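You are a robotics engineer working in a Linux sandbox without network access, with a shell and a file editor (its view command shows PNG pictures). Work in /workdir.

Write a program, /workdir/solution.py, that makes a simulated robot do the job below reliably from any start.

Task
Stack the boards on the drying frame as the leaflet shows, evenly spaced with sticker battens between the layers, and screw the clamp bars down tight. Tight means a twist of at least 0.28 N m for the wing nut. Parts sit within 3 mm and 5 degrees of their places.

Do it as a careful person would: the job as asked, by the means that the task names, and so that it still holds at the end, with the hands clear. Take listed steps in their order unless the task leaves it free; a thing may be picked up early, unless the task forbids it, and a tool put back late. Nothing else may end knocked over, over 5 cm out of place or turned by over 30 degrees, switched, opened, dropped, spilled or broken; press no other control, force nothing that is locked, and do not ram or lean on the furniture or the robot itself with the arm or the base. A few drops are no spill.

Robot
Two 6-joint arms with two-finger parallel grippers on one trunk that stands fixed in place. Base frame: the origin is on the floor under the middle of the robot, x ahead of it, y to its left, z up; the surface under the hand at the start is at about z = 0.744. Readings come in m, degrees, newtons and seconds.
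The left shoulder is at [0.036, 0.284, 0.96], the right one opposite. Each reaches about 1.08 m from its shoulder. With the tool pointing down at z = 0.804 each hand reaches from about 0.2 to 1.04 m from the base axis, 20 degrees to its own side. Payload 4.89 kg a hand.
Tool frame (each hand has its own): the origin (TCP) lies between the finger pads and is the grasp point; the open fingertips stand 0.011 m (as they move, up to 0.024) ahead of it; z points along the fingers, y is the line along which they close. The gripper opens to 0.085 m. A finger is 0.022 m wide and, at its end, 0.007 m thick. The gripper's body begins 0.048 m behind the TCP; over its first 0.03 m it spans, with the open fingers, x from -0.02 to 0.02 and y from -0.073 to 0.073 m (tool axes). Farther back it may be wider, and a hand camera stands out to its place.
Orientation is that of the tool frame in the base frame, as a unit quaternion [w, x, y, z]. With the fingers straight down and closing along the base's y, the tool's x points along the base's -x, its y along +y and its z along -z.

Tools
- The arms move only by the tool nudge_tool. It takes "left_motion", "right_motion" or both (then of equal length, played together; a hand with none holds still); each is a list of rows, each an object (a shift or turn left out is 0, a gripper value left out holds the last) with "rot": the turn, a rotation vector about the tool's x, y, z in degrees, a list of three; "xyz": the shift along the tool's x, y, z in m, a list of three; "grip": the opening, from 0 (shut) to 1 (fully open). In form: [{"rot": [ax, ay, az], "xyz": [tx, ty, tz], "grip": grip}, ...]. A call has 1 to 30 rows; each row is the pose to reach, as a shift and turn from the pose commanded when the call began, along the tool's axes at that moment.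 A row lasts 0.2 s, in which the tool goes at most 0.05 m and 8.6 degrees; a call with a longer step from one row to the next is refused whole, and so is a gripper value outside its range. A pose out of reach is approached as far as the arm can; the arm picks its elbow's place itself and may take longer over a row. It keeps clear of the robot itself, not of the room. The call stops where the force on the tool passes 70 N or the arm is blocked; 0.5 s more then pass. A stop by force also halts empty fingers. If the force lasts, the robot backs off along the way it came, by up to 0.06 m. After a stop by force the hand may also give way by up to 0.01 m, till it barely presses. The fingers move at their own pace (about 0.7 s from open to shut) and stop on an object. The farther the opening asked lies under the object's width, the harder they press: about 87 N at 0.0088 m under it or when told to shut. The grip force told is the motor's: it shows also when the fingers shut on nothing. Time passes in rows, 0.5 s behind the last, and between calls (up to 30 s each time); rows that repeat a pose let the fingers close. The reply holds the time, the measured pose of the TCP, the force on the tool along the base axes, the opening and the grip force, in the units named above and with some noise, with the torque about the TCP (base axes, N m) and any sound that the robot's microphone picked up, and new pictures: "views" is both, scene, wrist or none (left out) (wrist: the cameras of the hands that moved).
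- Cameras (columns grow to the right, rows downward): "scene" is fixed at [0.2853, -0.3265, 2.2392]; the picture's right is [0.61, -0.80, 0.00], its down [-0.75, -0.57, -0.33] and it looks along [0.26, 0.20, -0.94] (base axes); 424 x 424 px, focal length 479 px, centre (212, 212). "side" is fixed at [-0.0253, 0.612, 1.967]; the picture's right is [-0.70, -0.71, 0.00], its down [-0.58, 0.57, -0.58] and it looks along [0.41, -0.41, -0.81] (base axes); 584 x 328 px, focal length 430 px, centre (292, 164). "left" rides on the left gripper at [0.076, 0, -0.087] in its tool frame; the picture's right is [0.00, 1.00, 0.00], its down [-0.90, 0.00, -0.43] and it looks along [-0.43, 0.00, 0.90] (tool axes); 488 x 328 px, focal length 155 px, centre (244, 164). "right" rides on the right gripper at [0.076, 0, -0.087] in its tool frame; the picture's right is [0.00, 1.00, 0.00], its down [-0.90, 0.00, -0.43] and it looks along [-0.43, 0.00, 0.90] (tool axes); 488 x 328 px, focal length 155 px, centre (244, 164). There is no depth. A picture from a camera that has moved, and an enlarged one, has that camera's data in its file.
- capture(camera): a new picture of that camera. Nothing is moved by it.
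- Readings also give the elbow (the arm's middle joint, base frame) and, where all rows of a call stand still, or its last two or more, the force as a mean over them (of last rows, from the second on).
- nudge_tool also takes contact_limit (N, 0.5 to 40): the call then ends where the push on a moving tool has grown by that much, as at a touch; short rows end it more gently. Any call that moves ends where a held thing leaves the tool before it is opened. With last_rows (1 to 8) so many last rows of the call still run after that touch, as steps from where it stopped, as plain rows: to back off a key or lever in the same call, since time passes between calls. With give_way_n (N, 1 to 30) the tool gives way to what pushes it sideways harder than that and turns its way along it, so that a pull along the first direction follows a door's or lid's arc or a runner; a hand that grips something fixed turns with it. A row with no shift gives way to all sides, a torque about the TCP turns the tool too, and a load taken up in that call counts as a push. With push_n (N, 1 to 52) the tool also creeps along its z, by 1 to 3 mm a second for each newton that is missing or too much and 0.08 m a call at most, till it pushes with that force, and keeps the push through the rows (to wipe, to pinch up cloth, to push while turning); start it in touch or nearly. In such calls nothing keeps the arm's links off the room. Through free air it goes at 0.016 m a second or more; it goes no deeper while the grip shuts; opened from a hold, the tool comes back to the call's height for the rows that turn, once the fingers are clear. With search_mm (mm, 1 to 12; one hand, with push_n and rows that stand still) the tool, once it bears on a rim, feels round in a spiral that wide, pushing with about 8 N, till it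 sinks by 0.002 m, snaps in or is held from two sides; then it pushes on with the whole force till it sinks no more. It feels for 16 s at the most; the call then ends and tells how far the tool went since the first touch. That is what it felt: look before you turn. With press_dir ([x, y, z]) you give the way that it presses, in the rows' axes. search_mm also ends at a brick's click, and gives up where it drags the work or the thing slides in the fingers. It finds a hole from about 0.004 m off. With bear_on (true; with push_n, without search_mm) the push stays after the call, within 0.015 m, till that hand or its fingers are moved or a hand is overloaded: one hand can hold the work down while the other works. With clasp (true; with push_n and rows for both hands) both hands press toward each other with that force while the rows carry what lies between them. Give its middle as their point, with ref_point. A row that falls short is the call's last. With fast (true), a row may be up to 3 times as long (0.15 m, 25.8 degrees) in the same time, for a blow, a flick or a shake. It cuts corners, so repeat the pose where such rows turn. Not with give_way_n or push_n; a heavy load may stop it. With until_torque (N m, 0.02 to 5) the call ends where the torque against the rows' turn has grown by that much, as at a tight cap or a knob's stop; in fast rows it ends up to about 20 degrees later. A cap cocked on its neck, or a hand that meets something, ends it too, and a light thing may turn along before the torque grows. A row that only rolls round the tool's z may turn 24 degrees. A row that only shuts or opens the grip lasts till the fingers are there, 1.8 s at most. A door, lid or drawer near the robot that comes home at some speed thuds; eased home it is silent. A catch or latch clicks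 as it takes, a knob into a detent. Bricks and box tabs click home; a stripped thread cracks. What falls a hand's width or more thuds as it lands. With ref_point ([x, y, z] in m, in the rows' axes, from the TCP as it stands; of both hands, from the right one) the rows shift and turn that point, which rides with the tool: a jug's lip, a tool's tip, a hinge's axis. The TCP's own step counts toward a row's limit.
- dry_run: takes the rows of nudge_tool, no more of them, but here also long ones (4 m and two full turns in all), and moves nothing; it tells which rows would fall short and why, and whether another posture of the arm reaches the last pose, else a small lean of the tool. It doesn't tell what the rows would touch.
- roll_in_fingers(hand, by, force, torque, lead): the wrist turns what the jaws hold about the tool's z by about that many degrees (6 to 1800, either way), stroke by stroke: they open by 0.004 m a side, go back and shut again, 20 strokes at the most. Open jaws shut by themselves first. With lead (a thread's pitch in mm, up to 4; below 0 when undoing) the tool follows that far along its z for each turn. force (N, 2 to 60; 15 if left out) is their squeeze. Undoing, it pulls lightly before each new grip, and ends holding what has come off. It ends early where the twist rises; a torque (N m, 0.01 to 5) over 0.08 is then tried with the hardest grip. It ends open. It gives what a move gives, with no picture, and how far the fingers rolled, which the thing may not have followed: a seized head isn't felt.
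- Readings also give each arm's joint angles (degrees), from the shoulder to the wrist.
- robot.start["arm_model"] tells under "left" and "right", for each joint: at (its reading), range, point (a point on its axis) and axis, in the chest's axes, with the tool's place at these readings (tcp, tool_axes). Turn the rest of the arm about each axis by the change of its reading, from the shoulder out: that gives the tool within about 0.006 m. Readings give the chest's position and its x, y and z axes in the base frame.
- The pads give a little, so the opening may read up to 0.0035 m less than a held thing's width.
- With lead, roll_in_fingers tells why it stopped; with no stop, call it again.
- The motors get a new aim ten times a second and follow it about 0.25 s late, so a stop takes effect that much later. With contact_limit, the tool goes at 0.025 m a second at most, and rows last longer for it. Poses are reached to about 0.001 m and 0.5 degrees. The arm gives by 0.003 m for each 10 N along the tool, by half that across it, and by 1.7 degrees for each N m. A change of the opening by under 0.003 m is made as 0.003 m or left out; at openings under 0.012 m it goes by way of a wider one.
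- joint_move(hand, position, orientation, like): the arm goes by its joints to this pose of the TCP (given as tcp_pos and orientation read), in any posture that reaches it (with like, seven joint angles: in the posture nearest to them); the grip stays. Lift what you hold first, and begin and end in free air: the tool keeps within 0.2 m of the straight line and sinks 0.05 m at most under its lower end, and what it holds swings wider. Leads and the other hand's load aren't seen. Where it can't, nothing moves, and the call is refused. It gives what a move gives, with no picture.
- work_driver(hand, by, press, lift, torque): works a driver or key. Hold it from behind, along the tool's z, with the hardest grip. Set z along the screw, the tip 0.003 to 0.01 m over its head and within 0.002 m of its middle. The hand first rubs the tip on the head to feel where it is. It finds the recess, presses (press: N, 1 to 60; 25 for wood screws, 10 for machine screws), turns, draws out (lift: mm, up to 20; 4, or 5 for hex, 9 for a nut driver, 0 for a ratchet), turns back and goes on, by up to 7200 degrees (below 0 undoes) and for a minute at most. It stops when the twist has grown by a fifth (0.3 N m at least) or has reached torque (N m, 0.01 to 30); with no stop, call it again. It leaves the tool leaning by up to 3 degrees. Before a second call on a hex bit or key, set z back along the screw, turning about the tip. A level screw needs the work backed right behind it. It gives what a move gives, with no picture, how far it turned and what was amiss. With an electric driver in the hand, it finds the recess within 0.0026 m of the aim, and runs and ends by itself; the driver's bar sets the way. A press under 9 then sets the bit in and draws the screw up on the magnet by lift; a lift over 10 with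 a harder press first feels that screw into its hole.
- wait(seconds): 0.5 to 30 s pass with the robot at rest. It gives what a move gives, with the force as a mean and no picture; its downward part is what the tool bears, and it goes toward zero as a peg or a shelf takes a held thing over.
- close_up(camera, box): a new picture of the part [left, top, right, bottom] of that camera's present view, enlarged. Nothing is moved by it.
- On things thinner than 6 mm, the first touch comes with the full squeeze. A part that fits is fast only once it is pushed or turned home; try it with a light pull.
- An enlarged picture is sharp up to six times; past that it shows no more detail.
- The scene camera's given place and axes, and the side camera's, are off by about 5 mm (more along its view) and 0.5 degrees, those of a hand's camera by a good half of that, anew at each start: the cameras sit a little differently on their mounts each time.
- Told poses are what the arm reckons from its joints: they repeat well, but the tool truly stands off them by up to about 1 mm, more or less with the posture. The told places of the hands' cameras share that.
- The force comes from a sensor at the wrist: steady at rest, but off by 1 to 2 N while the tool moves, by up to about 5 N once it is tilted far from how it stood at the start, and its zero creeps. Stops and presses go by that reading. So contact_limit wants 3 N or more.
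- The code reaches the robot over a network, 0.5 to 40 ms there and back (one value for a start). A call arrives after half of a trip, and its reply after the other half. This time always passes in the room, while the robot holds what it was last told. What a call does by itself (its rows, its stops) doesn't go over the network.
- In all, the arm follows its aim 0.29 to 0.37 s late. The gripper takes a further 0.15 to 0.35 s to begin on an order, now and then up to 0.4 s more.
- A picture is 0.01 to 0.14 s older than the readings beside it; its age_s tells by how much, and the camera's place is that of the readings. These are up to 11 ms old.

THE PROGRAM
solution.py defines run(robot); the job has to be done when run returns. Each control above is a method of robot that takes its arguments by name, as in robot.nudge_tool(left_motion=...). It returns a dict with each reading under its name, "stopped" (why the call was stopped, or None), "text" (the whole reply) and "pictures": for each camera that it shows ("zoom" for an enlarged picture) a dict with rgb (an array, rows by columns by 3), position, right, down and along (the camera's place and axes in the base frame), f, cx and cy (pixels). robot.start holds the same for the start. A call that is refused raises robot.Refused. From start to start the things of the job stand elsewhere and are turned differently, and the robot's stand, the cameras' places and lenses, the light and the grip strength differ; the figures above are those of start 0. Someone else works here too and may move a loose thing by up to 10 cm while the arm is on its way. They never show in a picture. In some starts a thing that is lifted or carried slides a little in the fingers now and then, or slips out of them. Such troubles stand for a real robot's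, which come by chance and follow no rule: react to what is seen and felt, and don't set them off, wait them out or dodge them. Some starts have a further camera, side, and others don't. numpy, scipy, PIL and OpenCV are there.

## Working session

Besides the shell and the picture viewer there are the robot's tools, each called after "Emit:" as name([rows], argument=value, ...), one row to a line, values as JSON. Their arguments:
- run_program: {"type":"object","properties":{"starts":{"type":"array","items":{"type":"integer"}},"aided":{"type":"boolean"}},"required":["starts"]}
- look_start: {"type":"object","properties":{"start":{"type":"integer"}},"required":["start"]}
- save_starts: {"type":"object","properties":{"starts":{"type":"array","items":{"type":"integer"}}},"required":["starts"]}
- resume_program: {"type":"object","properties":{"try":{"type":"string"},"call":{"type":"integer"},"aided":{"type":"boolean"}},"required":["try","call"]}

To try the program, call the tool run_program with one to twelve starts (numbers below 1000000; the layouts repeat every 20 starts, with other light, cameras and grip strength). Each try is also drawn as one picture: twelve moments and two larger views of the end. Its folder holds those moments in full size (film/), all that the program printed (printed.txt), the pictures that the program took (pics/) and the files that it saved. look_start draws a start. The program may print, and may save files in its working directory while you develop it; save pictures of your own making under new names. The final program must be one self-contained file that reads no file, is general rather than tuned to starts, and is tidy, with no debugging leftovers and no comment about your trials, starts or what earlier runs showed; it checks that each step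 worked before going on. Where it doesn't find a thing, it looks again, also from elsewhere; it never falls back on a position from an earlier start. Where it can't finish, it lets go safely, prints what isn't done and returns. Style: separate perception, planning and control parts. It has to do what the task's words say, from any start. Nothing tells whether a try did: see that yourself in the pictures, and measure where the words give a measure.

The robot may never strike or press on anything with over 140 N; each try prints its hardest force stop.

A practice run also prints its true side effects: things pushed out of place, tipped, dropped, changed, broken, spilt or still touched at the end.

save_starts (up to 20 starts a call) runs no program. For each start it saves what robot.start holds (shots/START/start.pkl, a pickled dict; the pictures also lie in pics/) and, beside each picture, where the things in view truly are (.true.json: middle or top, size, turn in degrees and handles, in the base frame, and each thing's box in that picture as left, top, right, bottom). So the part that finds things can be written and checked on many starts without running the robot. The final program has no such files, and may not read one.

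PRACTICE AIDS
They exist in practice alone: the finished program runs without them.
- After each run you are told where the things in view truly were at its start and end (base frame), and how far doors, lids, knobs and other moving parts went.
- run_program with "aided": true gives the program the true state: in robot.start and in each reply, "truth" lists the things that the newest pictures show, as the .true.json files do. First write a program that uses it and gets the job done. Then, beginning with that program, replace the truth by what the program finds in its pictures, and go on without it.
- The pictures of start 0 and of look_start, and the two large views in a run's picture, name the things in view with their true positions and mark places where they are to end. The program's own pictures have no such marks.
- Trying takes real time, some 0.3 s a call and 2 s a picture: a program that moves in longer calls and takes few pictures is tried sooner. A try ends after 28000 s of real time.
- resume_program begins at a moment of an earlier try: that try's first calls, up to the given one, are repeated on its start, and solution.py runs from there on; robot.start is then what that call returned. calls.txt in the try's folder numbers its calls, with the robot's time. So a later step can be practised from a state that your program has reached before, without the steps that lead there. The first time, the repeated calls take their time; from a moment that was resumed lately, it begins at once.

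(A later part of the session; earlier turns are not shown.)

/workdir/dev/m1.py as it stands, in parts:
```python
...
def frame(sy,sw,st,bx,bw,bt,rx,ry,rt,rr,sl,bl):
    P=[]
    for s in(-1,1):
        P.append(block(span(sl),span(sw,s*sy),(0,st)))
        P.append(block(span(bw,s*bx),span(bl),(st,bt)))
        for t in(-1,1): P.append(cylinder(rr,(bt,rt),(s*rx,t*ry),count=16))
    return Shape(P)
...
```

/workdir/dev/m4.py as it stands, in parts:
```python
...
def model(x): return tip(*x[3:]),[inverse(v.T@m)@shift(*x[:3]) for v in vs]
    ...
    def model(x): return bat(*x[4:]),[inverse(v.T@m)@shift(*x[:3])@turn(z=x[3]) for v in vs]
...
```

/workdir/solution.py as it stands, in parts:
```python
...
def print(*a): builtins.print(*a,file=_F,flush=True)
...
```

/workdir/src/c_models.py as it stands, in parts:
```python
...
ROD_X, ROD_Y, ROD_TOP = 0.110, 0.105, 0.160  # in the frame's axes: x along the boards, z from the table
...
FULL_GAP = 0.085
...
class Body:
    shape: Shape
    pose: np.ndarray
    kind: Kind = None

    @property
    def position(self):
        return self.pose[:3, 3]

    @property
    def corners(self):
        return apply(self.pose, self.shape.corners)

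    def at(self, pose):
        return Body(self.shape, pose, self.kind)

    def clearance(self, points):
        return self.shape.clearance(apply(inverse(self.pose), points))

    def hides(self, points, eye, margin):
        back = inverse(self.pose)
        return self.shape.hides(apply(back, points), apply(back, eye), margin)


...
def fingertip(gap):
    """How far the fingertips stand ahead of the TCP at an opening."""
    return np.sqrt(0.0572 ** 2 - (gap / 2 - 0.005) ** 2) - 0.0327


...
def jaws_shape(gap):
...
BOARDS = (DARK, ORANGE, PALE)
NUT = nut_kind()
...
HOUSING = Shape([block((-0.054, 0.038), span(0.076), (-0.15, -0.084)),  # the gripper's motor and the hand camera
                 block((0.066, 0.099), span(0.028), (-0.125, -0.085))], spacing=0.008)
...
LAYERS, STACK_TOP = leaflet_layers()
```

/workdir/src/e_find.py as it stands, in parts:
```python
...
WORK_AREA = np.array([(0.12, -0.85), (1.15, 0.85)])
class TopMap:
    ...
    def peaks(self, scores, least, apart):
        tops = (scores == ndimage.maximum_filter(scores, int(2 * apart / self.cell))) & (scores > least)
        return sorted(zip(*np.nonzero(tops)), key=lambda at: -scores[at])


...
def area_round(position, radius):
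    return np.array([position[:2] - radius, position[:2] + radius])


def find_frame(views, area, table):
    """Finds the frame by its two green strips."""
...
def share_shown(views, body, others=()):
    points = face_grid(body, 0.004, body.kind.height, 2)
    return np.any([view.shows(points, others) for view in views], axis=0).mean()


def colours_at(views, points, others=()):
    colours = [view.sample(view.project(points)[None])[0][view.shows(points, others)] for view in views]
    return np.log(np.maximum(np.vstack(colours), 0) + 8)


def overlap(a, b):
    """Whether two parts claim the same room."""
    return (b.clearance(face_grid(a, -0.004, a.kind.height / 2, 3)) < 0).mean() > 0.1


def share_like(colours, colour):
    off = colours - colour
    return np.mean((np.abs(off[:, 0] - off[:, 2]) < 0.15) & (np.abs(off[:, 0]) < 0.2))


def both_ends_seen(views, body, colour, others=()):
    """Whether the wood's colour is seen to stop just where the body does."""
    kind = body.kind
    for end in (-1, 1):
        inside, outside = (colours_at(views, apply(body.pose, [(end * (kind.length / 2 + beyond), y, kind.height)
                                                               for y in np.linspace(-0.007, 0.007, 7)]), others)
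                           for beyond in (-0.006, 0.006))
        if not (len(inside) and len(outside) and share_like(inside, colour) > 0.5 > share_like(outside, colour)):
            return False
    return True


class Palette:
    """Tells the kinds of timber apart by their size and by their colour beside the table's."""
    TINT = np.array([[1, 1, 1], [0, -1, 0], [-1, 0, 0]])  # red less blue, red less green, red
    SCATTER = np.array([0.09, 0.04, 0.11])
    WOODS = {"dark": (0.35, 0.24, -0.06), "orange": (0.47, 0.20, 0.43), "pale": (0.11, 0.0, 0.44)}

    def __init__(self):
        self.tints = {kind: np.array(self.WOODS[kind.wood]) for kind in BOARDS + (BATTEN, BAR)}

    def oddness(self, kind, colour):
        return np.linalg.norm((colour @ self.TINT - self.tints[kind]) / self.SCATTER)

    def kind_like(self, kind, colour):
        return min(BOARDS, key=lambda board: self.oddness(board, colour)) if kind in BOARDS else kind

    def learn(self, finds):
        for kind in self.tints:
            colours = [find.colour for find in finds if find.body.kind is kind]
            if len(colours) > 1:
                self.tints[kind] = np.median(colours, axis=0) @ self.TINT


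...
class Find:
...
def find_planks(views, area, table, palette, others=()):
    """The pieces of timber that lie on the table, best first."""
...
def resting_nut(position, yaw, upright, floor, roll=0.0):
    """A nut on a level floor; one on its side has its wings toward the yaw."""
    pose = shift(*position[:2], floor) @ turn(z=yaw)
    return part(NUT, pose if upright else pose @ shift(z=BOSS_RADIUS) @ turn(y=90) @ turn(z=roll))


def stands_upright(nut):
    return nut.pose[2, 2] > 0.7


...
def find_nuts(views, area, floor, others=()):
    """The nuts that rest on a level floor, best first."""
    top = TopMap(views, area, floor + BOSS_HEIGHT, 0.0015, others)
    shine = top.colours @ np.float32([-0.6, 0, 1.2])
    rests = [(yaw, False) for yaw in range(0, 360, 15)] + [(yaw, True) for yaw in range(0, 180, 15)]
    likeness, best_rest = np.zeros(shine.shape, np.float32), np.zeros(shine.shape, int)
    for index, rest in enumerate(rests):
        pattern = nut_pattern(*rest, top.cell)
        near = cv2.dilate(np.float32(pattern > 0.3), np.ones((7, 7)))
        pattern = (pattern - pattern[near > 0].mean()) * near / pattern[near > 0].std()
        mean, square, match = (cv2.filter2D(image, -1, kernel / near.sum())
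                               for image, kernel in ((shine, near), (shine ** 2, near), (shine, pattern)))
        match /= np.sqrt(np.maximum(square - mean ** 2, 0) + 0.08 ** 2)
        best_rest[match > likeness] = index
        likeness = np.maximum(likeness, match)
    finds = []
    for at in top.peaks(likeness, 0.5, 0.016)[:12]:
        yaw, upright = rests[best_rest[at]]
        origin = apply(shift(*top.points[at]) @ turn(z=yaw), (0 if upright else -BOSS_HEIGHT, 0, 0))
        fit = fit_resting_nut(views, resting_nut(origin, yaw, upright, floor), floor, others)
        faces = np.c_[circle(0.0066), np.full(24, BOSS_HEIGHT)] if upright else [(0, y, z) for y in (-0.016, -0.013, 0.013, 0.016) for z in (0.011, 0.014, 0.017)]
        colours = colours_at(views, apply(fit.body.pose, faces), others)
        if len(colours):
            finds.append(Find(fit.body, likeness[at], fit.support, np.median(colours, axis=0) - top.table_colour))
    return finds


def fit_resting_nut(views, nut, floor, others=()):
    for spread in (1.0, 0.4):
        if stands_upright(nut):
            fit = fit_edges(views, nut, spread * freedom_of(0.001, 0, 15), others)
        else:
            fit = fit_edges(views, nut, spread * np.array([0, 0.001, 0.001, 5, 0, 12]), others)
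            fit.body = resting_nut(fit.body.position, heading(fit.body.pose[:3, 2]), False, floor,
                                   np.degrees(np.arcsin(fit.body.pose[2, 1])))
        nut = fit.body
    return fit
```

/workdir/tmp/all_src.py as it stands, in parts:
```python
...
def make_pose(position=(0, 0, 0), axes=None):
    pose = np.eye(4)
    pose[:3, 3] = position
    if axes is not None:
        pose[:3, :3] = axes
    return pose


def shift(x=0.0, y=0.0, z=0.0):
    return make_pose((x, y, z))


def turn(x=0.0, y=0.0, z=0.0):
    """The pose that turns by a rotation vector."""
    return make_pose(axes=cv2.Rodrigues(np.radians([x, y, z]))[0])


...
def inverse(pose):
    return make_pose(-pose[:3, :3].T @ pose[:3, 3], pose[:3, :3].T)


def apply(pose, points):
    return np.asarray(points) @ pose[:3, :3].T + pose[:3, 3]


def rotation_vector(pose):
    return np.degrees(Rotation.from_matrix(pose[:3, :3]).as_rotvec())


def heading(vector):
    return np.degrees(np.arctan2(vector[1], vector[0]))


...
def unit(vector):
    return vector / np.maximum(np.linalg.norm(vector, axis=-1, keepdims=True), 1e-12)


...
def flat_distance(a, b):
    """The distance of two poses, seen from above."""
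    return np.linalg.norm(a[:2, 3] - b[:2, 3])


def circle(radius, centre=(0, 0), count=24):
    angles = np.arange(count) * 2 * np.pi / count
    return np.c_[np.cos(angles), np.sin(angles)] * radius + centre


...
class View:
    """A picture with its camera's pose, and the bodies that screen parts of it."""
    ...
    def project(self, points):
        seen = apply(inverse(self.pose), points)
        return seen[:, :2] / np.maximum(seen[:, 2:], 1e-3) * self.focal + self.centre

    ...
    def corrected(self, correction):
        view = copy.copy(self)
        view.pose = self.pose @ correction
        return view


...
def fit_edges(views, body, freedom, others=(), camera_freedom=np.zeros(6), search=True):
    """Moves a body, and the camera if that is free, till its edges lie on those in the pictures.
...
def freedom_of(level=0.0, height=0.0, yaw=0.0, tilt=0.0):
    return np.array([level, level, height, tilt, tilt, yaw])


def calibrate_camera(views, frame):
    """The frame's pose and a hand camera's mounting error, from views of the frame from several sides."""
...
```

```bash
cd /workdir && python3 - <<'E'
s=open('/workdir/src/e_find.py').read()
a=s.index("def both_ends_seen"); b=s.index("class Palette")
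s=s[:a]+'''def both_ends_seen(views, body, colour, others=()):
    """Whether the wood's colour is seen to stop just where the body does."""
    def colours_across(x, heights):
        points = [(x, y, z) for y in np.linspace(-0.007, 0.007, 7) for z in heights]
        return colours_at(views, apply(body.pose, points), others)

    for end in (-1, 1):
        inside = colours_across(end * (body.kind.length / 2 - 0.006), [body.kind.height])
        outside = colours_across(end * (body.kind.length / 2 + 0.006), [0, body.kind.height])
        if not (len(inside) and len(outside) and share_like(inside, colour) > 0.6 > share_like(outside, colour)):
            return False
    return True


'''+s[b:]
a=s.index("        faces = np.c_[circle(0.0066)"); b=s.index("def fit_resting_nut")
s=s[:a]+'''        finds.append(Find(fit.body, likeness[at] * np.sqrt(fit.support)))
    return sorted((find for find in finds if find.merit > 0.52), key=lambda find: -find.merit)


'''+s[b:]
s=s.replace("top.peaks(likeness, 0.5, 0.016)","top.peaks(likeness, 0.55, 0.016)")
open('/workdir/src/e_find.py','w').write(s)
s=open('/workdir/src/c_models.py').read()
s=s.replace('''    def at(self, pose):
''','''    @property
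    def points(self):
        return apply(self.pose, self.shape.points)

    def carried_by(self, pose):
        """This body, given in the axes of something that has that pose."""
        return self.at(pose @ self.pose)

    def at(self, pose):
''')
open('/workdir/src/c_models.py','w').write(s)
E
cat > src/f_plan.py <<'E'


# ======================================================================================
# Planning
# ======================================================================================

ROLL_LIMIT = 168.0
WING_TIP_HEIGHT = 0.0153  # where the pads meet the wings, above the nut's underside


def tool_down(position, yaw):
    """The tool pointing straight down, with its x axis and so its camera toward the yaw."""
    return shift(*position) @ turn(z=yaw) @ turn(x=180)


def raised(pose, height):
    return shift(z=height) @ pose


def straight_path(start, goal, pace=0.04, swing=8.0):
    way, rotation = goal[:3, 3] - start[:3, 3], rotation_vector(inverse(start) @ goal)
    count = int(max(np.linalg.norm(way) / pace, np.linalg.norm(rotation) / swing)) + 1
    return [shift(*share * way) @ start @ turn(*share * rotation) for share in np.arange(1, count + 1) / count]


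class Reach:
    """Where an arm gets in its elbow-up posture."""

    def __init__(self, model, chest):
        points, axes = np.array(model["point"]), np.array(model["axis"])
        self.base = points[0] + chest
        self.side_step = (points[5] - points[0]) @ axes[1]
        self.longest = sum(np.linalg.norm(np.cross(points[b] - points[a], axes[1])) for a, b in ((1, 3), (3, 4)))
        self.wrist_link = abs((model["tcp"] - points[5]) @ axes[5])
        self.tool_length = abs((model["tcp"] - points[5]) @ axes[6])

    def wrist(self, pose):
        """The middles of the wrist's three housings, from the tool inward."""
        outer = apply(pose, (0, 0, -self.tool_length))
        spoke = (outer - self.base)[:2]
        bearing = heading(spoke) - np.degrees(np.arcsin(np.clip(self.side_step / np.linalg.norm(spoke), -1, 1)))
        sideways = turn(z=bearing)[:3, 1]
        middle = outer - self.wrist_link * unit(np.cross(pose[:3, 2], sideways))
        return np.array([outer, middle, middle - self.side_step * sideways])

    def roll(self, pose):
        """The last joint's angle about the tool's z."""
        outer, middle, _ = self.wrist(pose)
        return -heading((middle - outer) @ pose[:3, :3])

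    def strain(self, pose):
        """How far a pose is too distant (positive) or too near (negative); 0 if it is in reach."""
        outer, _, inner = self.wrist(pose) - self.base
        too_near = min(np.linalg.norm(outer[:2]) - 0.22, np.linalg.norm(inner) - 0.14, 0)
        return too_near or max(np.linalg.norm(inner) - self.longest + 0.006, 0)

    def allows(self, pose):
        return not self.strain(pose) and abs(self.roll(pose)) < ROLL_LIMIT

    def within(self, pose):
        """The pose, shifted toward or away from the arm's base till it is in reach."""
        outward = unit((pose[:3, 3] - self.base) * (1, 1, 0))
        for _ in range(60):
            if not self.strain(pose):
                break
            pose = shift(*-0.015 * np.sign(self.strain(pose)) * outward) @ pose
        return pose

    def arc(self, start, goal):
        """A path round the arm's base, on which the last joint turns the way that its range allows."""
        ends = np.array([(np.hypot(*spoke[:2]), heading(spoke), spoke[2])
                         for spoke in (start[:3, 3] - self.base, goal[:3, 3] - self.base)])
        roll = self.roll(goal) - self.roll(start)
        rest = rotation_vector(inverse(start) @ goal @ turn(z=-roll))

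        def pose_at(share):
            radius, bearing, height = ends[0] + share * (ends[1] - ends[0])
            axes = (start @ turn(*share * rest) @ turn(z=share * roll))[:3, :3]
            return make_pose(self.base + apply(turn(z=bearing), (radius, 0, height)), axes)

        steps = [inverse(pose_at(share)) @ pose_at(share + 0.1) for share in np.arange(10) / 10]
        count = int(10 * max(max(np.linalg.norm(step[:3, 3]) / 0.04, np.linalg.norm(rotation_vector(step)) / 8)
                             for step in steps)) + 1
        return [pose_at(share) for share in np.arange(1, count + 1) / count]

    def route(self, start, goal, ceiling, load=None):
        """Up till the fingers and their load are over the ceiling, across, and down to the goal."""
        def aloft(pose):
            lowest = min(pose[2, 3] - 0.025, load.carried_by(pose).corners[:, 2].min() if load else np.inf)
            return self.within(raised(pose, max(0, ceiling - lowest)))

        return straight_path(start, aloft(start)) + self.arc(aloft(start), aloft(goal)) + straight_path(aloft(goal), goal)

    def lookout(self, point, height, yaws, start):
        """A pose over a point, with the one of these yaws that turns the wrist least."""
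        poses = [self.within(tool_down(point + height * UP, yaw)) for yaw in yaws]
        return min(poses, key=lambda pose: (abs(self.roll(pose)) > 145, abs(self.roll(pose) - self.roll(start))))


def room_between(a, b, enough=0.03):
    """The clearance of two bodies, or `enough` if it is more."""
    room = enough
    for one, other in ((a, b), (b, a)):
        points, corners = one.points, other.corners
        points = points[((points > corners.min(0) - enough) & (points < corners.max(0) + enough)).all(1)]
        if len(points):
            room = min(room, other.clearance(points).min())
    return room


def room_for_hand(reach, pose, gap, obstacles, table):
    """How far the hand stays from the obstacles on its way straight down to a pose."""
    wrist, housing = reach.wrist(pose), Body(HOUSING, pose)
    rooms = [wrist[:, 2].min() - table - 0.07, housing.corners[:, 2].min() - table - 0.005]
    for body in obstacles:
        rooms += [body.clearance(wrist).min() - 0.07, room_between(housing, body)]
        rooms += [room_between(Body(jaws_shape(gap), raised(pose, height)), body) for height in (0, 0.04)]
    return min(rooms)


@dataclass
class Grasp:
    hold: np.ndarray  # the tool's pose in the part's axes
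    opening: float
    cost: float


def timber_grasps(kind):
    """Grasps across a piece of timber, plainest first.

    A drilled piece is taken off its middle, so that the hand camera sees one hole.
    """
    depth = min(kind.height - 0.003, 0.015) if kind not in BOARDS else 0.012
    places = (0, 0.02, -0.02, 0.045, -0.045, 0.07, -0.07) if kind in BOARDS else (0.025, 0.045, 0.07)
    grasps = []
    for flip, along, pitch, roll in itertools.product((0, 180), places, (0, 15, -15, 30, -30), (0, 5, -5, 9, -9, 13, -13)):
        rise = 0.011 * abs(np.sin(np.radians(pitch))) + (kind.width / 2 + 0.008) * abs(np.sin(np.radians(roll)))
        hold = (turn(z=flip) @ shift(along, 0, max(kind.height - depth, rise + 0.002)) @ turn(x=180 + roll)
                @ turn(y=pitch) @ shift(z=-fingertip(kind.width)))
        cost = abs(along - places[0]) / 0.04 + abs(pitch) / 10 + abs(roll) / 2
        grasps += [Grasp(hold, kind.width + 2 * slack, cost + extra) for slack, extra in ((0.007, 0), (0.0035, 0.8))
                   if not (roll and extra)]
    return sorted(grasps, key=lambda grasp: grasp.cost)


def squared_up(load):
    """A load as the closed pads leave it: midway between them and square to them."""
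    middle = apply(load.pose, (0, 0, load.kind.height / 2)) * (1, 0, 1)
    across = np.array([0, np.sign(load.pose[1, 1]), 0])
    along = unit(load.pose[:3, 0] * (1, 0, 1))
    return load.at(make_pose(middle, np.c_[along, across, np.cross(along, across)]) @ shift(z=-load.kind.height / 2))


def nut_grasps(nut):
    """Grasps by the wing tips. For a nut on its side the wrist leans toward the wings, where there is room."""
    grasps = []
    for flip, slack in itertools.product((0, 180), (0.006, 0.003)):
        wings = turn(z=flip) @ shift(z=WING_TIP_HEIGHT) @ turn(x=180)
        side = -np.sign((nut.pose @ wings)[2, 0])
        if stands_upright(nut):
            ways = [(0, 0, 0.0073)]
        else:
            ways = [(side * 70, -side * 0.003, 0.005), (side * 90, 0, 0.007)]
        for rank, (lean, aside, depth) in enumerate(ways):
            hold = wings @ turn(y=lean) @ shift(-aside, 0, depth - fingertip(NUT.width))
            grasps.append(Grasp(hold, NUT.width + 2 * slack, rank - 200 * slack))
    return sorted(grasps, key=lambda grasp: grasp.cost)
E
cat > src/g_control.py <<'E'


# ======================================================================================
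# Control
# ======================================================================================

class Setback(Exception):
    """A step went wrong in a way that another try may mend."""


class Camera:
    def __init__(self, robot, name, arm=None):
        self.robot, self.name, self.arm = robot, name, arm
        self.first = View(robot.start["pictures"][name])
        self.mount = inverse(arm.pose) @ self.first.pose if arm else None
        self.correction = np.eye(4)

    def enlarge(self, middle, share):
        """A new view of that share of the whole picture."""
        half = self.first.size * np.clip(share, 1 / 6, 1) / 2
        middle = np.clip(middle, half, self.first.size - half)
        reply = self.robot.close_up(camera=self.name, box=np.rint([*middle - half, *middle + half]).astype(int).tolist())
        screens = [Body(jaws_shape(round(self.arm.gap, 3)), self.arm.pose)] if self.arm else []
        return View(reply["pictures"]["zoom"], self.correction, screens)

    def view_of(self, points, margin):
        """A new view that just holds these points and a margin round them."""
        now = self.arm.pose @ self.mount if self.arm else self.first.pose
        whole = self.first.corrected(inverse(self.first.pose) @ now @ self.correction)
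        points = np.vstack([points + (*offset, 0) for offset in circle(margin, count=8)])
        pixels = np.clip(whole.project(points), 0, whole.size)
        return self.enlarge((pixels.min(0) + pixels.max(0)) / 2, max(np.ptp(pixels, axis=0) / whole.size))

    def tiles(self):
        return [self.enlarge(self.first.size * corner, 0.54) for corner in itertools.product((0, 1), repeat=2)]


class Arm:
    """One arm: its readings, the pose last commanded (aim), and what it holds, in the tool's axes (load)."""

    def __init__(self, robot, name):
        self.robot, self.name = robot, name
        self.reach = Reach(robot.start["arm_model"][name], robot.start["chest position"])
        self.read(robot.start)
        self.aim, self.load = self.pose, None
        self.camera = Camera(robot, name, self)
        self.rest_pose = tool_down(self.reach.base + (0.24, 0.38 * np.sign(self.reach.base[1]), 0.19), 180)

    def read(self, reply):
        w, x, y, z = reply[f"{self.name}_orientation"]
        self.pose = make_pose(reply[f"{self.name}_tcp_pos"], Rotation.from_quat([x, y, z, w]).as_matrix())
        self.gap = reply[f"{self.name}_finger_gap"]
        self.force = np.array(reply[f"{self.name}_contact_force"])
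        self.torque = np.array(reply[f"{self.name}_wrist_torque"])

    @property
    def held(self):
        return self.load.carried_by(self.pose)

    def nudge(self, rows, **options):
        """Plays rows; returns why they were cut short, or None."""
        reply = self.robot.nudge_tool(**{f"{self.name}_motion": rows}, **options)
        self.read(reply)
        self.aim = self.aim @ shift(*rows[-1].get("xyz", ())) @ turn(*rows[-1].get("rot", ()))
        stopped = reply["stopped"] or ("a pose was out of reach" if "out of reach" in reply["text"] else None)
        if stopped:
            self.aim = self.pose
        if self.load and self.gap < self.load.kind.width - 0.0045:
            lost, self.load = self.held, None
            raise Dropped(lost)
        return stopped

    def follow(self, path, gap=None, **options):
        for first in range(0, len(path), 22):
            steps = [inverse(self.aim) @ pose for pose in path[first:first + 22]]
            rows = [{"xyz": step[:3, 3].tolist(), "rot": rotation_vector(step).tolist()} for step in steps]
            if gap is not None:
                rows[0]["grip"] = gap / FULL_GAP
            stopped = self.nudge(rows + rows[-1:], **options)
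            if stopped:
                return stopped
        return None

    def go(self, path, gap=None):
        """Follows a path through free air."""
        stopped = self.follow(path, gap)
        if stopped:
            raise Setback(stopped)

    def move(self, goal, pace=0.04, gap=None):
        self.go(straight_path(self.aim, goal, pace), gap)

    def feel(self, way, pace, limit=5.0):
        """Shifts the tool, gently; tells whether it got all the way without meeting anything."""
        return not self.follow(straight_path(self.aim, shift(*way) @ self.aim, pace), contact_limit=limit)

    def trim(self, goal):
        """Takes out what the joints' friction leaves between the tool and its goal."""
        for _ in range(2):
            error = inverse(self.pose) @ goal
            if np.linalg.norm(error[:3, 3]) < 0.0005 and np.linalg.norm(rotation_vector(error)) < 0.25:
                break
            self.move(self.aim @ error, pace=0.003)

    def set_gap(self, gap):
        self.nudge([{"grip": min(gap / FULL_GAP, 1.0)}])

    def take(self, body):
        squeeze = 0.0058 if body.kind is NUT else 0.008
        self.set_gap(body.kind.width - squeeze)
        if not -0.004 < self.gap - body.kind.width < 0.003:
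            raise Setback(f"the fingers did not close on the {body.kind.name}")
        self.load = squared_up(body.carried_by(inverse(self.pose)))

    def let_go(self, slack):
        width, self.load = self.load.kind.width, None
        self.set_gap(width + 2 * slack)

    def roll(self, angle, swing, sink=0.0, gap=None, **options):
        """Turns the tool about its own axis."""
        count = int(np.ceil(abs(angle) / swing))
        rows = [{"rot": [0, 0, angle * i / count], "xyz": [0, 0, sink * i / count]} for i in range(1, count + 1)]
        return self.nudge(([{"grip": gap / FULL_GAP}] if gap else []) + rows, **options)


class Dropped(Setback):
    def __init__(self, body):
        super().__init__(f"the {body.kind.name} slipped out of the fingers")
        self.body = body
E
cat > src/h_job.py <<'E'


# ======================================================================================
# The job
# ======================================================================================

class GiveUp(Exception):
    pass


class Job:
    def __init__(self, robot):
        self.robot = robot
        self.arms = [Arm(robot, "right"), Arm(robot, "left")]
        self.scene = Camera(robot, "scene")
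        self.palette = Palette()
        self.frame = None
        self.table = 0.744
        self.stacked = []
        self.loose = []

    @property
    def stack(self):
        return [self.frame] + [body.carried_by(self.frame.pose) for body in self.stacked]

    @property
    def ceiling(self):
        return self.table + ROD_TOP + 0.03

    def travel(self, arm, goal, gap=None):
        for other in self.arms:
            if other is not arm:
                self.park(other)
        arm.go(arm.reach.route(arm.aim, goal, self.ceiling, arm.load), gap)

    def park(self, arm):
        if flat_distance(arm.pose, arm.rest_pose) > 0.02:
            arm.go(arm.reach.route(arm.aim, arm.rest_pose, self.ceiling, arm.load))

    def reaches(self, arm, poses):
        path = []
        for start, goal in zip([arm.aim] + poses, poses):
            path += arm.reach.route(start, goal, self.ceiling)
        keep = sorted(set(np.linspace(0, len(path) - 1, 30 - len(poses)).astype(int))
                      | {min(range(len(path)), key=lambda i: np.abs(path[i] - p).sum()) for p in poses})
        steps = [inverse(arm.aim) @ path[i] for i in keep]
        rows = [{"xyz": step[:3, 3].tolist(), "rot": rotation_vector(step).tolist()} for step in steps]
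        text = self.robot.dry_run(**{f"{arm.name}_motion": rows})["text"]
        if "fall short" in text: log("DRY", text)
        return "fall short" not in text

    def hover(self, arm, point, yaw, height=0.25):
        self.travel(arm, arm.reach.lookout(point, height, (yaw, yaw + 180), arm.aim))
        if not arm.load and arm.gap < 0.08:
            arm.set_gap(FULL_GAP)

    def lookouts(self):
        for arm in self.arms:
            self.park(arm)
        yield self.scene.tiles(), WORK_AREA
        for arm in self.arms:
            for x, y in ((0.35, 0.4), (0.7, 0.4), (0.7, 0.1), (0.35, 0.1)):
                spot = np.array([x, y * np.sign(arm.reach.base[1]), self.table])
                self.hover(arm, spot, 180, 0.36)
                yield [arm.camera.view_of(spot[None], 0.3)], area_round(spot, 0.4)

    def survey(self):
        for views, area in self.lookouts():
            fit = find_frame(views, area, self.table)
            if fit and fit.support > 0.55:
                break
        seen = self.frame = fit.body
        for arm in self.arms:
            self.calibrate(arm)
        self.scene.correction = shift(*views[0].pose[:3, :3].T @ (self.frame.position - seen.position))
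        finds = find_planks([view.corrected(self.scene.correction) for view in views], area, self.table, self.palette, self.stack)
        self.palette.learn([find for find in finds if find.merit > 0.17])
        self.loose = [find.body for find in finds if find.merit > 0.15]
        log("loose", [(b.kind.name, b.position) for b in self.loose])

    def calibrate(self, arm):
        side = np.sign(arm.reach.base[1])
        views = []
        for yaw, pitch, distance, aside in ((180 - 80 * side, 0, 0.24, 0), (180, 0, 0.27, 0.12), (180, -22, 0.22, 0), (180, 0, 0.19, -0.08),
                                            (180 + 80 * side, 20, 0.21, 0), (180 + 80 * side, -18, 0.24, 0)):
            pose = tool_down(self.frame.position + 0.06 * UP, yaw) @ turn(y=pitch) @ shift(-0.02, side * aside, -distance)
            self.travel(arm, arm.reach.within(pose))
            views.append(arm.camera.view_of(self.frame.corners, 0.02))
        fit = find_frame(views[1:2], area_round(self.frame.position, 0.3), self.table)
        fit = calibrate_camera(views, fit.body)
        log("calibrated", arm.name, fit.support, fit.body.position, heading(fit.body.pose[:, 0]), fit.correction[:3, 3], rotation_vector(fit.correction))
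        if fit.support < 0.65:
            raise Setback("calibration")
        arm.camera.correction = arm.camera.correction @ fit.correction
        self.frame, self.table = fit.body, fit.body.position[2]

    def locate_frame(self, arm):
        view = arm.camera.view_of(self.frame.corners, 0.02)
        if arm.load:
            view.screens.append(arm.held)
        fit = fit_edges([view], self.frame, freedom_of(0.002, 0, 0.5), self.stack[1:])
        log("  frame", round(fit.support, 2), delta(self.frame.pose, fit.body.pose))
        if fit.support < 0.55:
            raise Setback("the frame is not where it was")
        self.frame = fit.body
        return view

    def note(self, finds, views, area):
        def covered(body):
            return share_shown(views, body, self.stack) > 0.95 and (body.corners[:, :2] > area[0]).all() and (body.corners[:, :2] < area[1]).all()
        found = [find.body for find in finds if find.whole and find.merit > 0.15]
        hinted = [find.body for find in finds]
        self.loose = found + [body for body in self.loose if body.kind is NUT or not any(overlap(body, other) for other in found)
                              and (not covered(body) or any(overlap(body, other) for other in hinted))]
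        return found

    def hints(self, kind):
        yield from sorted((body for body in self.loose if body.kind is kind), key=lambda b: (flat_distance(b.pose, self.busy().pose)))
        for views, area in self.lookouts():
            finds = find_planks(views, area, self.table, self.palette, self.stack)
            self.note(finds, views, area)
            yield from (find.body for find in finds if find.body.kind is kind)

    def busy(self):
        return max(self.arms, key=lambda arm: flat_distance(arm.pose, arm.rest_pose))

    def nearest_arm(self, position):
        return min(self.arms, key=lambda arm: np.linalg.norm(position - arm.reach.base))

    def inspect(self, arm, hint):
        for _ in range(3):
            self.hover(arm, hint.position, heading(hint.pose[:, 0]), 0.26)
            views, area = [arm.camera.view_of(hint.corners, 0.04)], area_round(hint.position, 0.28)
            finds = find_planks(views, area, self.table, self.palette, self.stack)
            self.note(finds, views, area)
            finds = [find for find in finds if find.body.kind is hint.kind]
            if not finds:
                return None
            find = min(finds, key=lambda find: flat_distance(find.body.pose, hint.pose))
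            log("  inspect", hint.kind.name, hint.position, "->", find.body.position, round(heading(find.body.pose[:, 0]), 1), round(find.merit, 2), find.whole)
            if find.whole and flat_distance(find.body.pose, hint.pose) < 0.03:
                return find.body
            hint = find.body
        return None

    def plan_grasp(self, arm, body, slot):
        obstacles = self.stack + [other for other in self.loose if other is not body and flat_distance(other.pose, body.pose) < 0.4]
        options = []
        for grasp in timber_grasps(body.kind):
            pose = body.pose @ grasp.hold
            if options and grasp.cost > min(o[0] for o in options) + 3: break
            if not (arm.reach.allows(pose) and arm.reach.allows(raised(pose, 0.04))):
                continue
            load = squared_up(body.at(inverse(grasp.hold)))
            goal = self.plan_release(arm, load, slot, pose)
            if goal is None:
                continue
            room = room_for_hand(arm.reach, pose, grasp.opening, obstacles, self.table)
            cost = grasp.cost + max(0, 0.002 - room) / 0.001 + abs(arm.reach.roll(pose) - arm.reach.roll(arm.aim)) / 300
            options.append((cost, room, grasp, pose, goal))
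        for cost, room, grasp, pose, goal in sorted(options, key=lambda o: o[0]):
            if self.reaches(arm, [pose, goal]):
                log("  grasp", round(cost, 2), "room", round(room, 4), grasp.hold[:3, 3], grasp.hold[:3, 2], grasp.opening, "roll", round(arm.reach.roll(pose)), round(arm.reach.roll(goal)))
                return grasp
        raise Setback("no grasp")

    def plan_release(self, arm, load, slot, start):
        poses = [self.frame.pose @ slot.pose @ turn(z=flip) @ inverse(load.pose) for flip in (0, 180)]
        poses = [pose for pose in poses if arm.reach.allows(pose) and arm.reach.allows(raised(pose, 0.12))]
        return min(poses, key=lambda pose: abs(arm.reach.roll(pose) - arm.reach.roll(start)) + 0.3 * abs(arm.reach.roll(pose)), default=None)

    def pick(self, arm, body, grasp):
        pose = body.pose @ grasp.hold
        self.travel(arm, raised(pose, 0.04), grasp.opening)
        view = arm.camera.view_of(body.corners, 0.02)
        fit = fit_edges([view], body, (0, 0.002, 0, 0, 0, 0.5) if body.kind is not NUT else freedom_of(0.001, 0.001), self.stack)
        log("  still there", round(fit.support, 2), delta(body.pose, fit.body.pose))
        if fit.support < 0.5 or flat_distance(fit.body.pose, body.pose) > 0.003:
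            raise Setback(f"the {body.kind.name} is no longer where it was")
        if not (arm.feel(-0.022 * UP, 0.005) and arm.feel(-0.018 * UP, 0.003)):
            raise Setback("the fingers met something")
        arm.trim(pose)
        arm.take(body)
        self.loose = [other for other in self.loose if other is not body]

    def check_load(self, arm):
        held = arm.held
        view = arm.camera.view_of(held.points, 0.015)
        if held.kind is NUT:
            fit = fit_edges([view], held, (0.002, 0.0003, 0.002, 1, 6, 3))
        else:
            fit = fit_edges([view], held, (0.003 * (held.kind not in BOARDS), 0.0005, 0.002, 0.3, 2, 0.3))
        log("  load", round(fit.support, 2), delta(held.pose, fit.body.pose), "gap", arm.gap)
        if fit.support > 0.5:
            arm.load = fit.body.carried_by(inverse(arm.pose))

    def place(self, arm, slot):
        goal = self.plan_release(arm, arm.load, slot, arm.aim)
        height = ROD_TOP - slot.pose[2, 3]
        self.travel(arm, arm.reach.within(shift(*(self.frame.position - goal[:3, 3]) * (0.6, 0.6, 0)) @ raised(goal, height + 0.06)))
        self.locate_frame(arm)
        self.check_load(arm)
        over = 0.025 if slot.kind in BOARDS else height + 0.008
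        arm.move(raised(self.plan_release(arm, arm.load, slot, arm.aim), height + 0.03))
        arm.move(raised(self.plan_release(arm, arm.load, slot, arm.aim), over), pace=0.02)
        self.check_load(arm)
        goal = self.plan_release(arm, arm.load, slot, arm.aim)
        arm.trim(raised(goal, over))
        if slot.kind not in BOARDS:
            f0, t0 = arm.force, arm.torque
            ok = arm.feel(-0.018 * UP, 0.0015)
            log("  entry", ok, arm.force - f0, arm.torque - t0)
            self.check_load(arm)
            if not ok:
                raise Setback("no entry")
            over -= 0.018
        ok = arm.feel(-(over - 0.003) * UP, 0.005, 8)
        log("  down", ok, arm.force, arm.torque, delta(goal, arm.pose))
        if slot.kind in BOARDS:
            arm.trim(raised(goal, 0.003))
        ok = arm.feel(-0.0045 * UP, 0.001, 4)
        log("  seat", ok, arm.force, arm.torque, delta(goal, arm.pose))
        arm.let_go(0.0025)
        arm.move(raised(arm.aim, 0.025), pace=0.01)

    def lay(self, slot):
        log("LAY", slot.kind.name, slot.position)
        for hint in self.hints(slot.kind):
            arm = self.nearest_arm(hint.position)
            body = self.inspect(arm, hint)
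            if body:
                break
        else:
            raise GiveUp("not found")
        self.pick(arm, body, self.plan_grasp(arm, body, slot))
        self.check_load(arm)
        arm.move(raised(arm.aim, 0.04), pace=0.012)
        self.check_load(arm)
        self.place(arm, slot)
        self.stacked.append(slot)
        self.hover(arm, self.frame.position + slot.position[2] * UP, heading(arm.aim[:, 0]), 0.25)
        view = self.locate_frame(arm)
        for body in self.stack[1:]:
            if body.position[2] > self.table + slot.position[2] - 0.001:
                fit = fit_edges([view], body, (0.003, 0.002, 0, 0, 0, 1), [self.frame])
                log("  RESULT", round(fit.support, 2), delta(body.pose, fit.body.pose))

    def work(self):
        self.survey()
        for layer in LAYERS:
            for slot in layer:
                for attempt in range(4):
                    try:
                        self.lay(slot)
                        break
                    except Setback as setback:
                        log("SETBACK", setback)
                        self.scene.view_of(self.frame.corners, 0.3)
                        if self.busy().load: raise GiveUp("holding")
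                else:
                    raise GiveUp("tries")


def run(robot):
    try:
        Job(robot).work()
    except GiveUp as reason:
        print("Not done:", reason)
E
cat > dev/debug.py <<'E'


# ---- development wrapper ----
import pickle as _pickle, time as _time, traceback as _tb
np.set_printoptions(precision=4, suppress=True, linewidth=220, legacy='1.25')
_OUT=None; _REC=[]; _CLOCK=[0]
def log(*a): print(f'[{len(_REC)} {_CLOCK[0]:.0f}s]',*a,file=_OUT,flush=True)
def delta(a,b):
    d=inverse(a)@b; return f'{np.round(d[:3,3]*1000,1)}mm {np.round(rotation_vector(d),2)}deg'
class _Rec:
    def __init__(s,robot): s._r=robot; s.start=robot.start; s.Refused=robot.Refused
    def __getattr__(s,n):
        def f(**k):
            try: r=getattr(s._r,n)(**k)
            except s.Refused as e:
                _REC.append((n,k,str(e))); log('REFUSED',n,e); raise
            q=dict(r); q['pictures']={c:{a:b for a,b in p.items() if a!='rgb'} for c,p in r.get('pictures',{}).items()}
            _REC.append((n,k,q)); _CLOCK[0]=r.get('clock',_CLOCK[0])
            x=[l for l in r['text'].split('\n') if not l.startswith(('left_','right_','chest','clock')) and 'joints allow' not in l and 'mean' not in l]
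            if n not in('close_up','dry_run') and x: log('    ~',' | '.join(x)[:200])
            return r
        return f
_run=run
def run(robot):
    global _OUT
    if not getattr(robot,'replaying',0) is True: _OUT=open('out.txt','w')
    t=_time.time()
    try: _run(_Rec(robot))
    except Exception:
        log(_tb.format_exc()); raise
    finally:
        log('END real',round(_time.time()-t),'cpu',round(_time.process_time()))
        if _OUT: _pickle.dump((robot.start,_REC),open('rec.pkl','wb'))
E
cat > dev/build.sh <<'E'
#!/bin/bash
cd /workdir; cat src/*.py dev/debug.py $1 > solution.py; python3 -c "import solution"
E
chmod +x dev/build.sh; dev/build.sh; python3 - <<'E'
import sys; sys.path.insert(0,'/workdir')
from solution import *
import pickle
d=pickle.load(open('/workdir/shots/0/start.pkl','rb'))
for h in('left','right'):
    r=Reach(d['arm_model'][h],d['chest position']); p=tool_down(d[h+'_tcp_pos'],180); print(vars(r),r.wrist(p)-d['chest position'],r.roll(p))
n=resting_nut([0,0],0,False,0)
for g in nut_grasps(n):
    p=n.pose@g.hold; print(p[:3,3],p[:3,2],p[:3,0],Body(jaws_shape(0.042),p).corners[:,2].min(),Body(jaws_shape(0.042),g.hold).corners[:,2].min())
E
```

```text
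{'base': array([0.06  , 0.4199, 0.9598]), 'side_step': -0.13399654, 'longest': 0.8170984928426469, 'wrist_link': 0.09997523999999992, 'tool_length': 0.24200712} [[0.5236 0.2004 0.3208]
 [0.4252 0.2181 0.3208]
 [0.4489 0.35   0.3208]] -10.204203743028813
{'base': array([ 0.06  , -0.4201,  0.9598]), 'side_step': 0.13406661, 'longest': 0.8170734678604165, 'wrist_link': 0.10003828999999996, 'tool_length': 0.24204955} [[ 0.6139 -0.203   0.3109]
 [ 0.5149 -0.2176  0.3109]
 [ 0.5344 -0.3502  0.3109]] 8.369365993929303
[0.024  0.     0.0242] [-0.342  -0.     -0.9397] [ 0.9397  0.     -0.342 ] -0.0004594598843693995 0.006082289327227111
[0.024  0.     0.0242] [-0.342  -0.     -0.9397] [-0.9397  0.      0.342 ] -0.0004594598843693995 0.006082289327227104
[0.024  0.     0.0242] [-0.342  -0.     -0.9397] [ 0.9397  0.     -0.342 ] -0.0004594598843693995 0.006082289327227111
[0.024  0.     0.0242] [-0.342  -0.     -0.9397] [-0.9397  0.      0.342 ] -0.0004594598843693995 0.006082289327227104
[0.0153 0.     0.0242] [ 0. -0. -1.] [1. 0. 0.] 0.0020290363311533596 -0.004700000000000003
[0.0153 0.     0.0242] [ 0. -0. -1.] [-1.  0. -0.] 0.002029036331153356 -0.00470000000000001
[0.0153 0.     0.0242] [ 0. -0. -1.] [1. 0. 0.] 0.0020290363311533596 -0.004700000000000003
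[0.0153 0.     0.0242] [ 0. -0. -1.] [-1.  0. -0.] 0.002029036331153356 -0.00470000000000001
```

```bash
cd /workdir && sed -i 's/(side \* 70, -side \* 0.003, 0.005)/(side * 70, side * 0.003, 0.005)/' src/f_plan.py && dev/build.sh
```

```text
(no output)
```

Emit:
run_program(starts=[2])

```text
start 2: the program ran to its end; ended at 282 s after 189 calls; force stops 0; side effects: dr stick is still touched; picture: runs/012_start2/film.png
truly, at the start (base frame, m): drying frame middle [0.667, -0.024, 0.819], turned -91.0 degrees; dark board middle [0.476, 0.349, 0.749], turned -95.0 degrees; dark board middle [0.779, 0.31, 0.749], turned -91.0 degrees; dark board middle [0.458, -0.443, 0.749], turned -93.0 degrees; sticker batten middle [0.603, -0.374, 0.747], turned 86.0 degrees; sticker batten middle [0.675, -0.35, 0.747], turned -92.0 degrees; orange board middle [0.554, 0.375, 0.749], turned 92.0 degrees; orange board middle [0.696, 0.301, 0.749], turned -95.0 degrees; orange board middle [0.931, 0.332, 0.749], turned -93.0 degrees; sticker batten middle [0.724, -0.38, 0.747], turned -89.0 degrees; sticker batten middle [0.772, -0.393, 0.747], turned -92.0 degrees; pale board middle [0.624, 0.295, 0.749], turned -90.0 degrees; pale board middle [0.843, 0.277, 0.749], turned -89.0 degrees; pale board middle [0.53, -0.409, 0.749], turned -87.0 degrees; clamp bar middle [0.824, -0.39, 0.751], turned -92.0 degrees; clamp bar middle [0.881, -0.351, 0.751], turned -91.0 degrees
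truly, at the end (base frame, m): drying frame middle [0.667, -0.024, 0.819], turned -91.0 degrees; dark board middle [0.605, -0.023, 0.795], turned -91.0 degrees; dark board middle [0.667, -0.025, 0.795], turned -91.0 degrees; dark board middle [0.729, -0.026, 0.795], turned -91.0 degrees; sticker batten middle [0.669, 0.086, 0.905], turned 179.0 degrees; sticker batten middle [0.645, -0.401, 0.747], turned -92.0 degrees; orange board middle [0.554, 0.375, 0.749], turned 92.0 degrees; orange board middle [0.696, 0.301, 0.749], turned -95.0 degrees; orange board middle [0.931, 0.332, 0.749], turned -93.0 degrees; sticker batten middle [0.666, -0.134, 0.811], turned -1.0 degrees; sticker batten middle [0.772, -0.393, 0.747], turned -92.0 degrees; pale board middle [0.624, 0.295, 0.749], turned -90.0 degrees; pale board middle [0.843, 0.277, 0.749], turned -89.0 degrees; pale board middle [0.53, -0.409, 0.749], turned -87.0 degrees; clamp bar middle [0.824, -0.39, 0.751], turned -92.0 degrees; clamp bar middle [0.881, -0.351, 0.751], turned -91.0 degrees
Not done: holding
```

```bash
cd /workdir; cut -c1-200 runs/012_start2/out.txt | head -90
```

```text
[19 32s] calibrated right 0.883704754338788 [ 0.6667 -0.0231  0.7394] 88.8643008268852 [-0.0013 -0.0056  0.0127] [-0.2568 -0.3425 -0.1723]
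[34 64s] calibrated left 0.8497603490464609 [ 0.6672 -0.0233  0.7396] 88.97712729478319 [-0.0002  0.0006 -0.0014] [-0.0808  0.0846  0.0376]
[34 64s] loose [('orange board', array([0.5548, 0.3769, 0.7396])), ('orange board', array([0.9327, 0.3316, 0.7396])), ('orange board', array([0.6973, 0.3019, 0.7396])), ('dark board', array([ 0.4561, 
[34 64s] LAY dark board [0.    0.    0.046]
[36 74s]   inspect dark board [0.7801 0.3108 0.7396] -> [0.7785 0.3108 0.7396] 89.0 0.69 True
[37 74s]   grasp 1.0 room 0.0018 [-0.     -0.      0.0282] [ 0.  0. -1.] 0.049 roll -87 -115
[39 79s]   still there 1.0 [ 0.  -0.4  0. ]mm [ 0.    0.   -0.07]deg
[45 87s]   load 1.0 [0.  0.1 0.5]mm [-0.01 -0.47 -0.12]deg gap 0.042
[47 89s]   load 1.0 [-0.  -0.3 -0.1]mm [0.03 0.25 0.02]deg gap 0.042
[49 92s]   frame 0.85 [ 0.2 -0.   0. ]mm [ 0.    0.   -0.01]deg
[50 92s]   load 1.0 [-0.   0.1 -0.7]mm [-0.01  0.21  0.04]deg gap 0.042
[53 96s]   load 1.0 [-0.   0.2  0.8]mm [-0.01 -0.12  0.06]deg gap 0.042
[56 100s]   down True [ 0.1 -0.4 -0.1] [0.06 0.02 0.03] [ 0.4  0.6 -2.8]mm [ 0.09  0.03 -0.06]deg
[59 104s]     ~ stopped in row 6 (left hand): the force on the tool changed by as much as was asked; the commanded pose now lies on the row's line, as far along as the tool got
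[59 104s]   seat False [ 0.5 -0.2  1.2] [0.08 0.07 0.03] [ 0.5 -0.  -0.4]mm [-0.23 -0.13 -0.22]deg
[64 110s]   frame 0.81 [-0.2  0.4  0. ]mm [0.   0.   0.02]deg
[64 110s]   RESULT 0.99 [-0.7  0.   0. ]mm [0.   0.   0.19]deg
[64 110s] LAY dark board [0.    0.062 0.046]
[66 113s]   inspect dark board [0.4768 0.3512 0.7396] -> [0.4755 0.3494 0.7396] 85.4 0.62 True
[67 113s]   grasp 0.0 room 0.0103 [-0.     -0.      0.0282] [ 0.  0. -1.] 0.056 roll -76 -117
[69 118s]   still there 1.0 [-0.   0.1  0. ]mm [0.   0.   0.09]deg
[73 124s]   load 1.0 [ 0.   0.1 -0.9]mm [-0.01  0.39 -0.11]deg gap 0.042
[75 126s]   load 1.0 [-0.   0.1 -0.1]mm [-0.01 -0.19 -0.05]deg gap 0.042
[77 130s]   frame 0.82 [-0.1 -0.   0. ]mm [0.   0.   0.03]deg
[78 130s]   load 1.0 [0.  0.2 0.4]mm [-0.02  0.13  0.03]deg gap 0.042
[81 133s]   load 1.0 [ 0.  -0.1  0.6]mm [ 0.01 -0.23  0.05]deg gap 0.042
[84 137s]   down True [ 0.2 -0.2 -0.1] [0.04 0.03 0.03] [ 0.1 -0.2 -2.8]mm [-0.14 -0.3   0.06]deg
[87 141s]     ~ stopped in row 6 (left hand): the force on the tool changed by as much as was asked; the commanded pose now lies on the row's line, as far along as the tool got
[87 141s]   seat False [ 0.  -0.5  1.1] [-0.11 -0.01 -0.01] [-0.  -0.3 -0.4]mm [ 0.11  0.1  -0.02]deg
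[92 148s]   frame 0.77 [ 0.2 -0.1  0. ]mm [ 0.    0.   -0.02]deg
[92 148s]   RESULT 0.99 [-0.8  0.3  0. ]mm [0.   0.   0.19]deg
[92 148s]   RESULT 0.99 [-0.2 -0.2  0. ]mm [ 0.    0.   -0.03]deg
[92 148s] LAY dark board [ 0.    -0.062  0.046]
[96 160s]   inspect dark board [ 0.4561 -0.4415  0.7396] -> [ 0.4577 -0.4417  0.7396] 86.9 0.69 True
[97 160s]   grasp 0.0 room 0.005 [-0.     -0.      0.0282] [ 0.  0. -1.] 0.056 roll -110 -68
[99 164s]   still there 1.0 [-0.   0.2  0. ]mm [ 0.    0.   -0.01]deg
[104 172s]   load 1.0 [-0.   0.3 -0.1]mm [-0.03 -0.46  0.17]deg gap 0.042
[106 173s]   load 0.95 [-0.   0.  -0.2]mm [-0.    0.36 -0.1 ]deg gap 0.042
[108 178s]   frame 0.84 [-0.7  0.2  0. ]mm [ 0.    0.   -0.14]deg
[109 178s]   load 1.0 [-0.   0.1 -0.4]mm [-0.01  0.66  0.04]deg gap 0.042
[112 181s]   load 1.0 [-0.   0.1  0.4]mm [-0.01 -0.36  0.07]deg gap 0.042
[115 185s]   down True [-0.7 -0.1 -0.4] [ 0.01 -0.12  0.  ] [-0.  -0.3 -3.3]mm [ 0.21  0.28 -0.45]deg
[118 189s]     ~ stopped in row 6 (right hand): the force on the tool changed by as much as was asked; the commanded pose now lies on the row's line, as far along as the tool got
[118 189s]   seat False [-0.5 -0.4  1.4] [ 0.05 -0.14  0.04] [-0.   0.7 -0. ]mm [-0.2   0.2   0.12]deg
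[123 196s]   frame 0.78 [ 0.4 -0.4  0. ]mm [ 0.    0.   -0.05]deg
[123 196s]   RESULT 0.98 [-0.6  0.6  0. ]mm [0.   0.   0.31]deg
[123 196s]   RESULT 0.94 [-0.3  0.1  0. ]mm [0.  0.  0.1]deg
[123 196s]   RESULT 0.98 [-0.4  0.6  0. ]mm [ 0.    0.   -0.08]deg
[123 196s] LAY sticker batten [-0.11   0.     0.064]
[125 199s]   inspect sticker batten [ 0.6734 -0.3487  0.7396] -> [ 0.6746 -0.3487  0.7396] 87.7 0.38 True
[126 199s]   grasp 0.01 room 0.0026 [-0.025   0.      0.0271] [ 0.  0. -1.] 0.038 roll -96 16
[128 204s]   still there 0.27 [0.  3.8 0. ]mm [ 0.    0.   -0.21]deg
[128 204s] SETBACK the sticker batten is no longer where it was
[129 204s] LAY sticker batten [-0.11   0.     0.064]
[132 207s]   inspect sticker batten [ 0.6746 -0.3487  0.7396] -> [ 0.7233 -0.3794  0.7396] 91.3 0.35 True
[134 210s]   inspect sticker batten [ 0.7233 -0.3794  0.7396] -> [ 0.7241 -0.3795  0.7396] 91.4 0.36 True
[135 210s]   grasp 0.69 room 0.0019 [0.025  0.     0.0271] [ 0. -0. -1.] 0.038 roll 83 16
[138 219s]   still there 0.9 [0. 0. 0.]mm [ 0.    0.   -0.14]deg
[144 227s]   load 0.9 [ 0.  -0.2  2. ]mm [ 0.02  0.6  -0.02]deg gap 0.024
[146 229s]   load 1.0 [-0.1  0.1 -0.3]mm [-0.01  0.1   0.01]deg gap 0.024
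[148 233s]   frame 0.84 [0.  0.4 0. ]mm [0.   0.   0.06]deg
[149 233s]   load 0.98 [ 0.2  0.2 -0.3]mm [-0.02  0.1  -0.06]deg gap 0.024
[152 235s]   load 0.99 [-0.2 -0.3 -0.3]mm [ 0.02 -0.26  0.03]deg gap 0.024
[154 240s]   entry True [-0.2  0.5  0.3] [-0.06 -0.02  0.  ]
[155 240s]   load 0.99 [0.  0.2 0.1]mm [-0.01 -0.09  0.01]deg gap 0.024
[156 244s]   down True [-0.8 -0.3  0.4] [ 0.04 -0.12  0.  ] [-0.8 -0.2 -3. ]mm [-0.1  -0.08  0.04]deg
[157 245s]     ~ stopped in row 6 (right hand): the force on the tool changed by as much as was asked; the commanded pose now lies on the row's line, as far along as the tool got
[157 245s]   seat False [-0.7 -0.1  0.6] [ 0.01 -0.1   0.  ] [-0.8 -0.2 -0.9]mm [-0.1  -0.53  0.04]deg
[162 252s]   frame 0.85 [-0.2 -0.1  0. ]mm [ 0.    0.   -0.03]deg
[162 252s]   RESULT 0.98 [-0.8 -0.1  0. ]mm [0. 0. 0.]deg
[162 252s] LAY sticker batten [0.11  0.    0.064]
[164 256s]   inspect sticker batten [ 0.6028 -0.3733  0.7396] -> [ 0.6027 -0.3728  0.7396] 85.7 0.35 True
[165 256s] DRY right hand would fall short: row 13, 14, 15, 16, 17, 18, 19, 20, 21, 22, 23, 24, 25, 26, 27, 28 (row 13: joint 6 at its end (1 is at the shoulder); short by 0.009 m and 82.0 degrees; an
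[166 256s] DRY right hand would fall short: row 13, 14, 15, 16, 17, 18, 19, 20, 21, 22, 23, 24, 25, 26, 27, 28, 29 (row 13: joint 6 at its end (1 is at the shoulder); short by 0.001 m and 85.0 degrees
[167 256s] DRY right hand would fall short: row 13, 14, 15, 16, 17, 18, 19, 20, 21, 22, 23, 24, 25, 26, 27, 28 (row 13: joint 6 at its end (1 is at the shoulder); short by 0.001 m and 87.0 degrees; an
[168 256s]   grasp 4.51 room 0.0021 [0.025  0.0038 0.0289] [ 0.     -0.1564 -0.9877] 0.038 roll 88 32
[170 260s]   still there 0.92 [ 0.  -0.3  0. ]mm [ 0.    0.   -0.06]deg
[176 269s]   load 0.94 [-0.1 -0.4  1. ]mm [0.06 0.49 0.03]deg gap 0.0249
[178 270s]   load 0.98 [ 0.1 -0.2 -0.5]mm [ 0.05 -0.17  0.  ]deg gap 0.0249
[180 274s]   frame 0.83 [0.1 0.1 0. ]mm [0.   0.   0.04]deg
[181 274s]   load 1.0 [-0.  -0.3 -0.6]mm [ 0.06 -0.18 -0.  ]deg gap 0.0249
[184 277s]   load 1.0 [0.2 0.1 0.6]mm [ 0.03  0.21 -0.04]deg gap 0.0249
[187 282s]     ~ stopped in row 10 (right hand): the force on the tool changed by as much as was asked; the commanded pose now lies on the row's line, as far along as the tool got
[187 282s]   entry False [-0.3 -0.2 -0.4] [ 0.   -0.09  0.  ]
[188 282s]   load 0.99 [-0.3  0.5 -0.6]mm [-0.01 -0.72  0.08]deg gap 0.0249
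[188 282s] SETBACK no entry
[189 282s] END real 178 cpu 22
```

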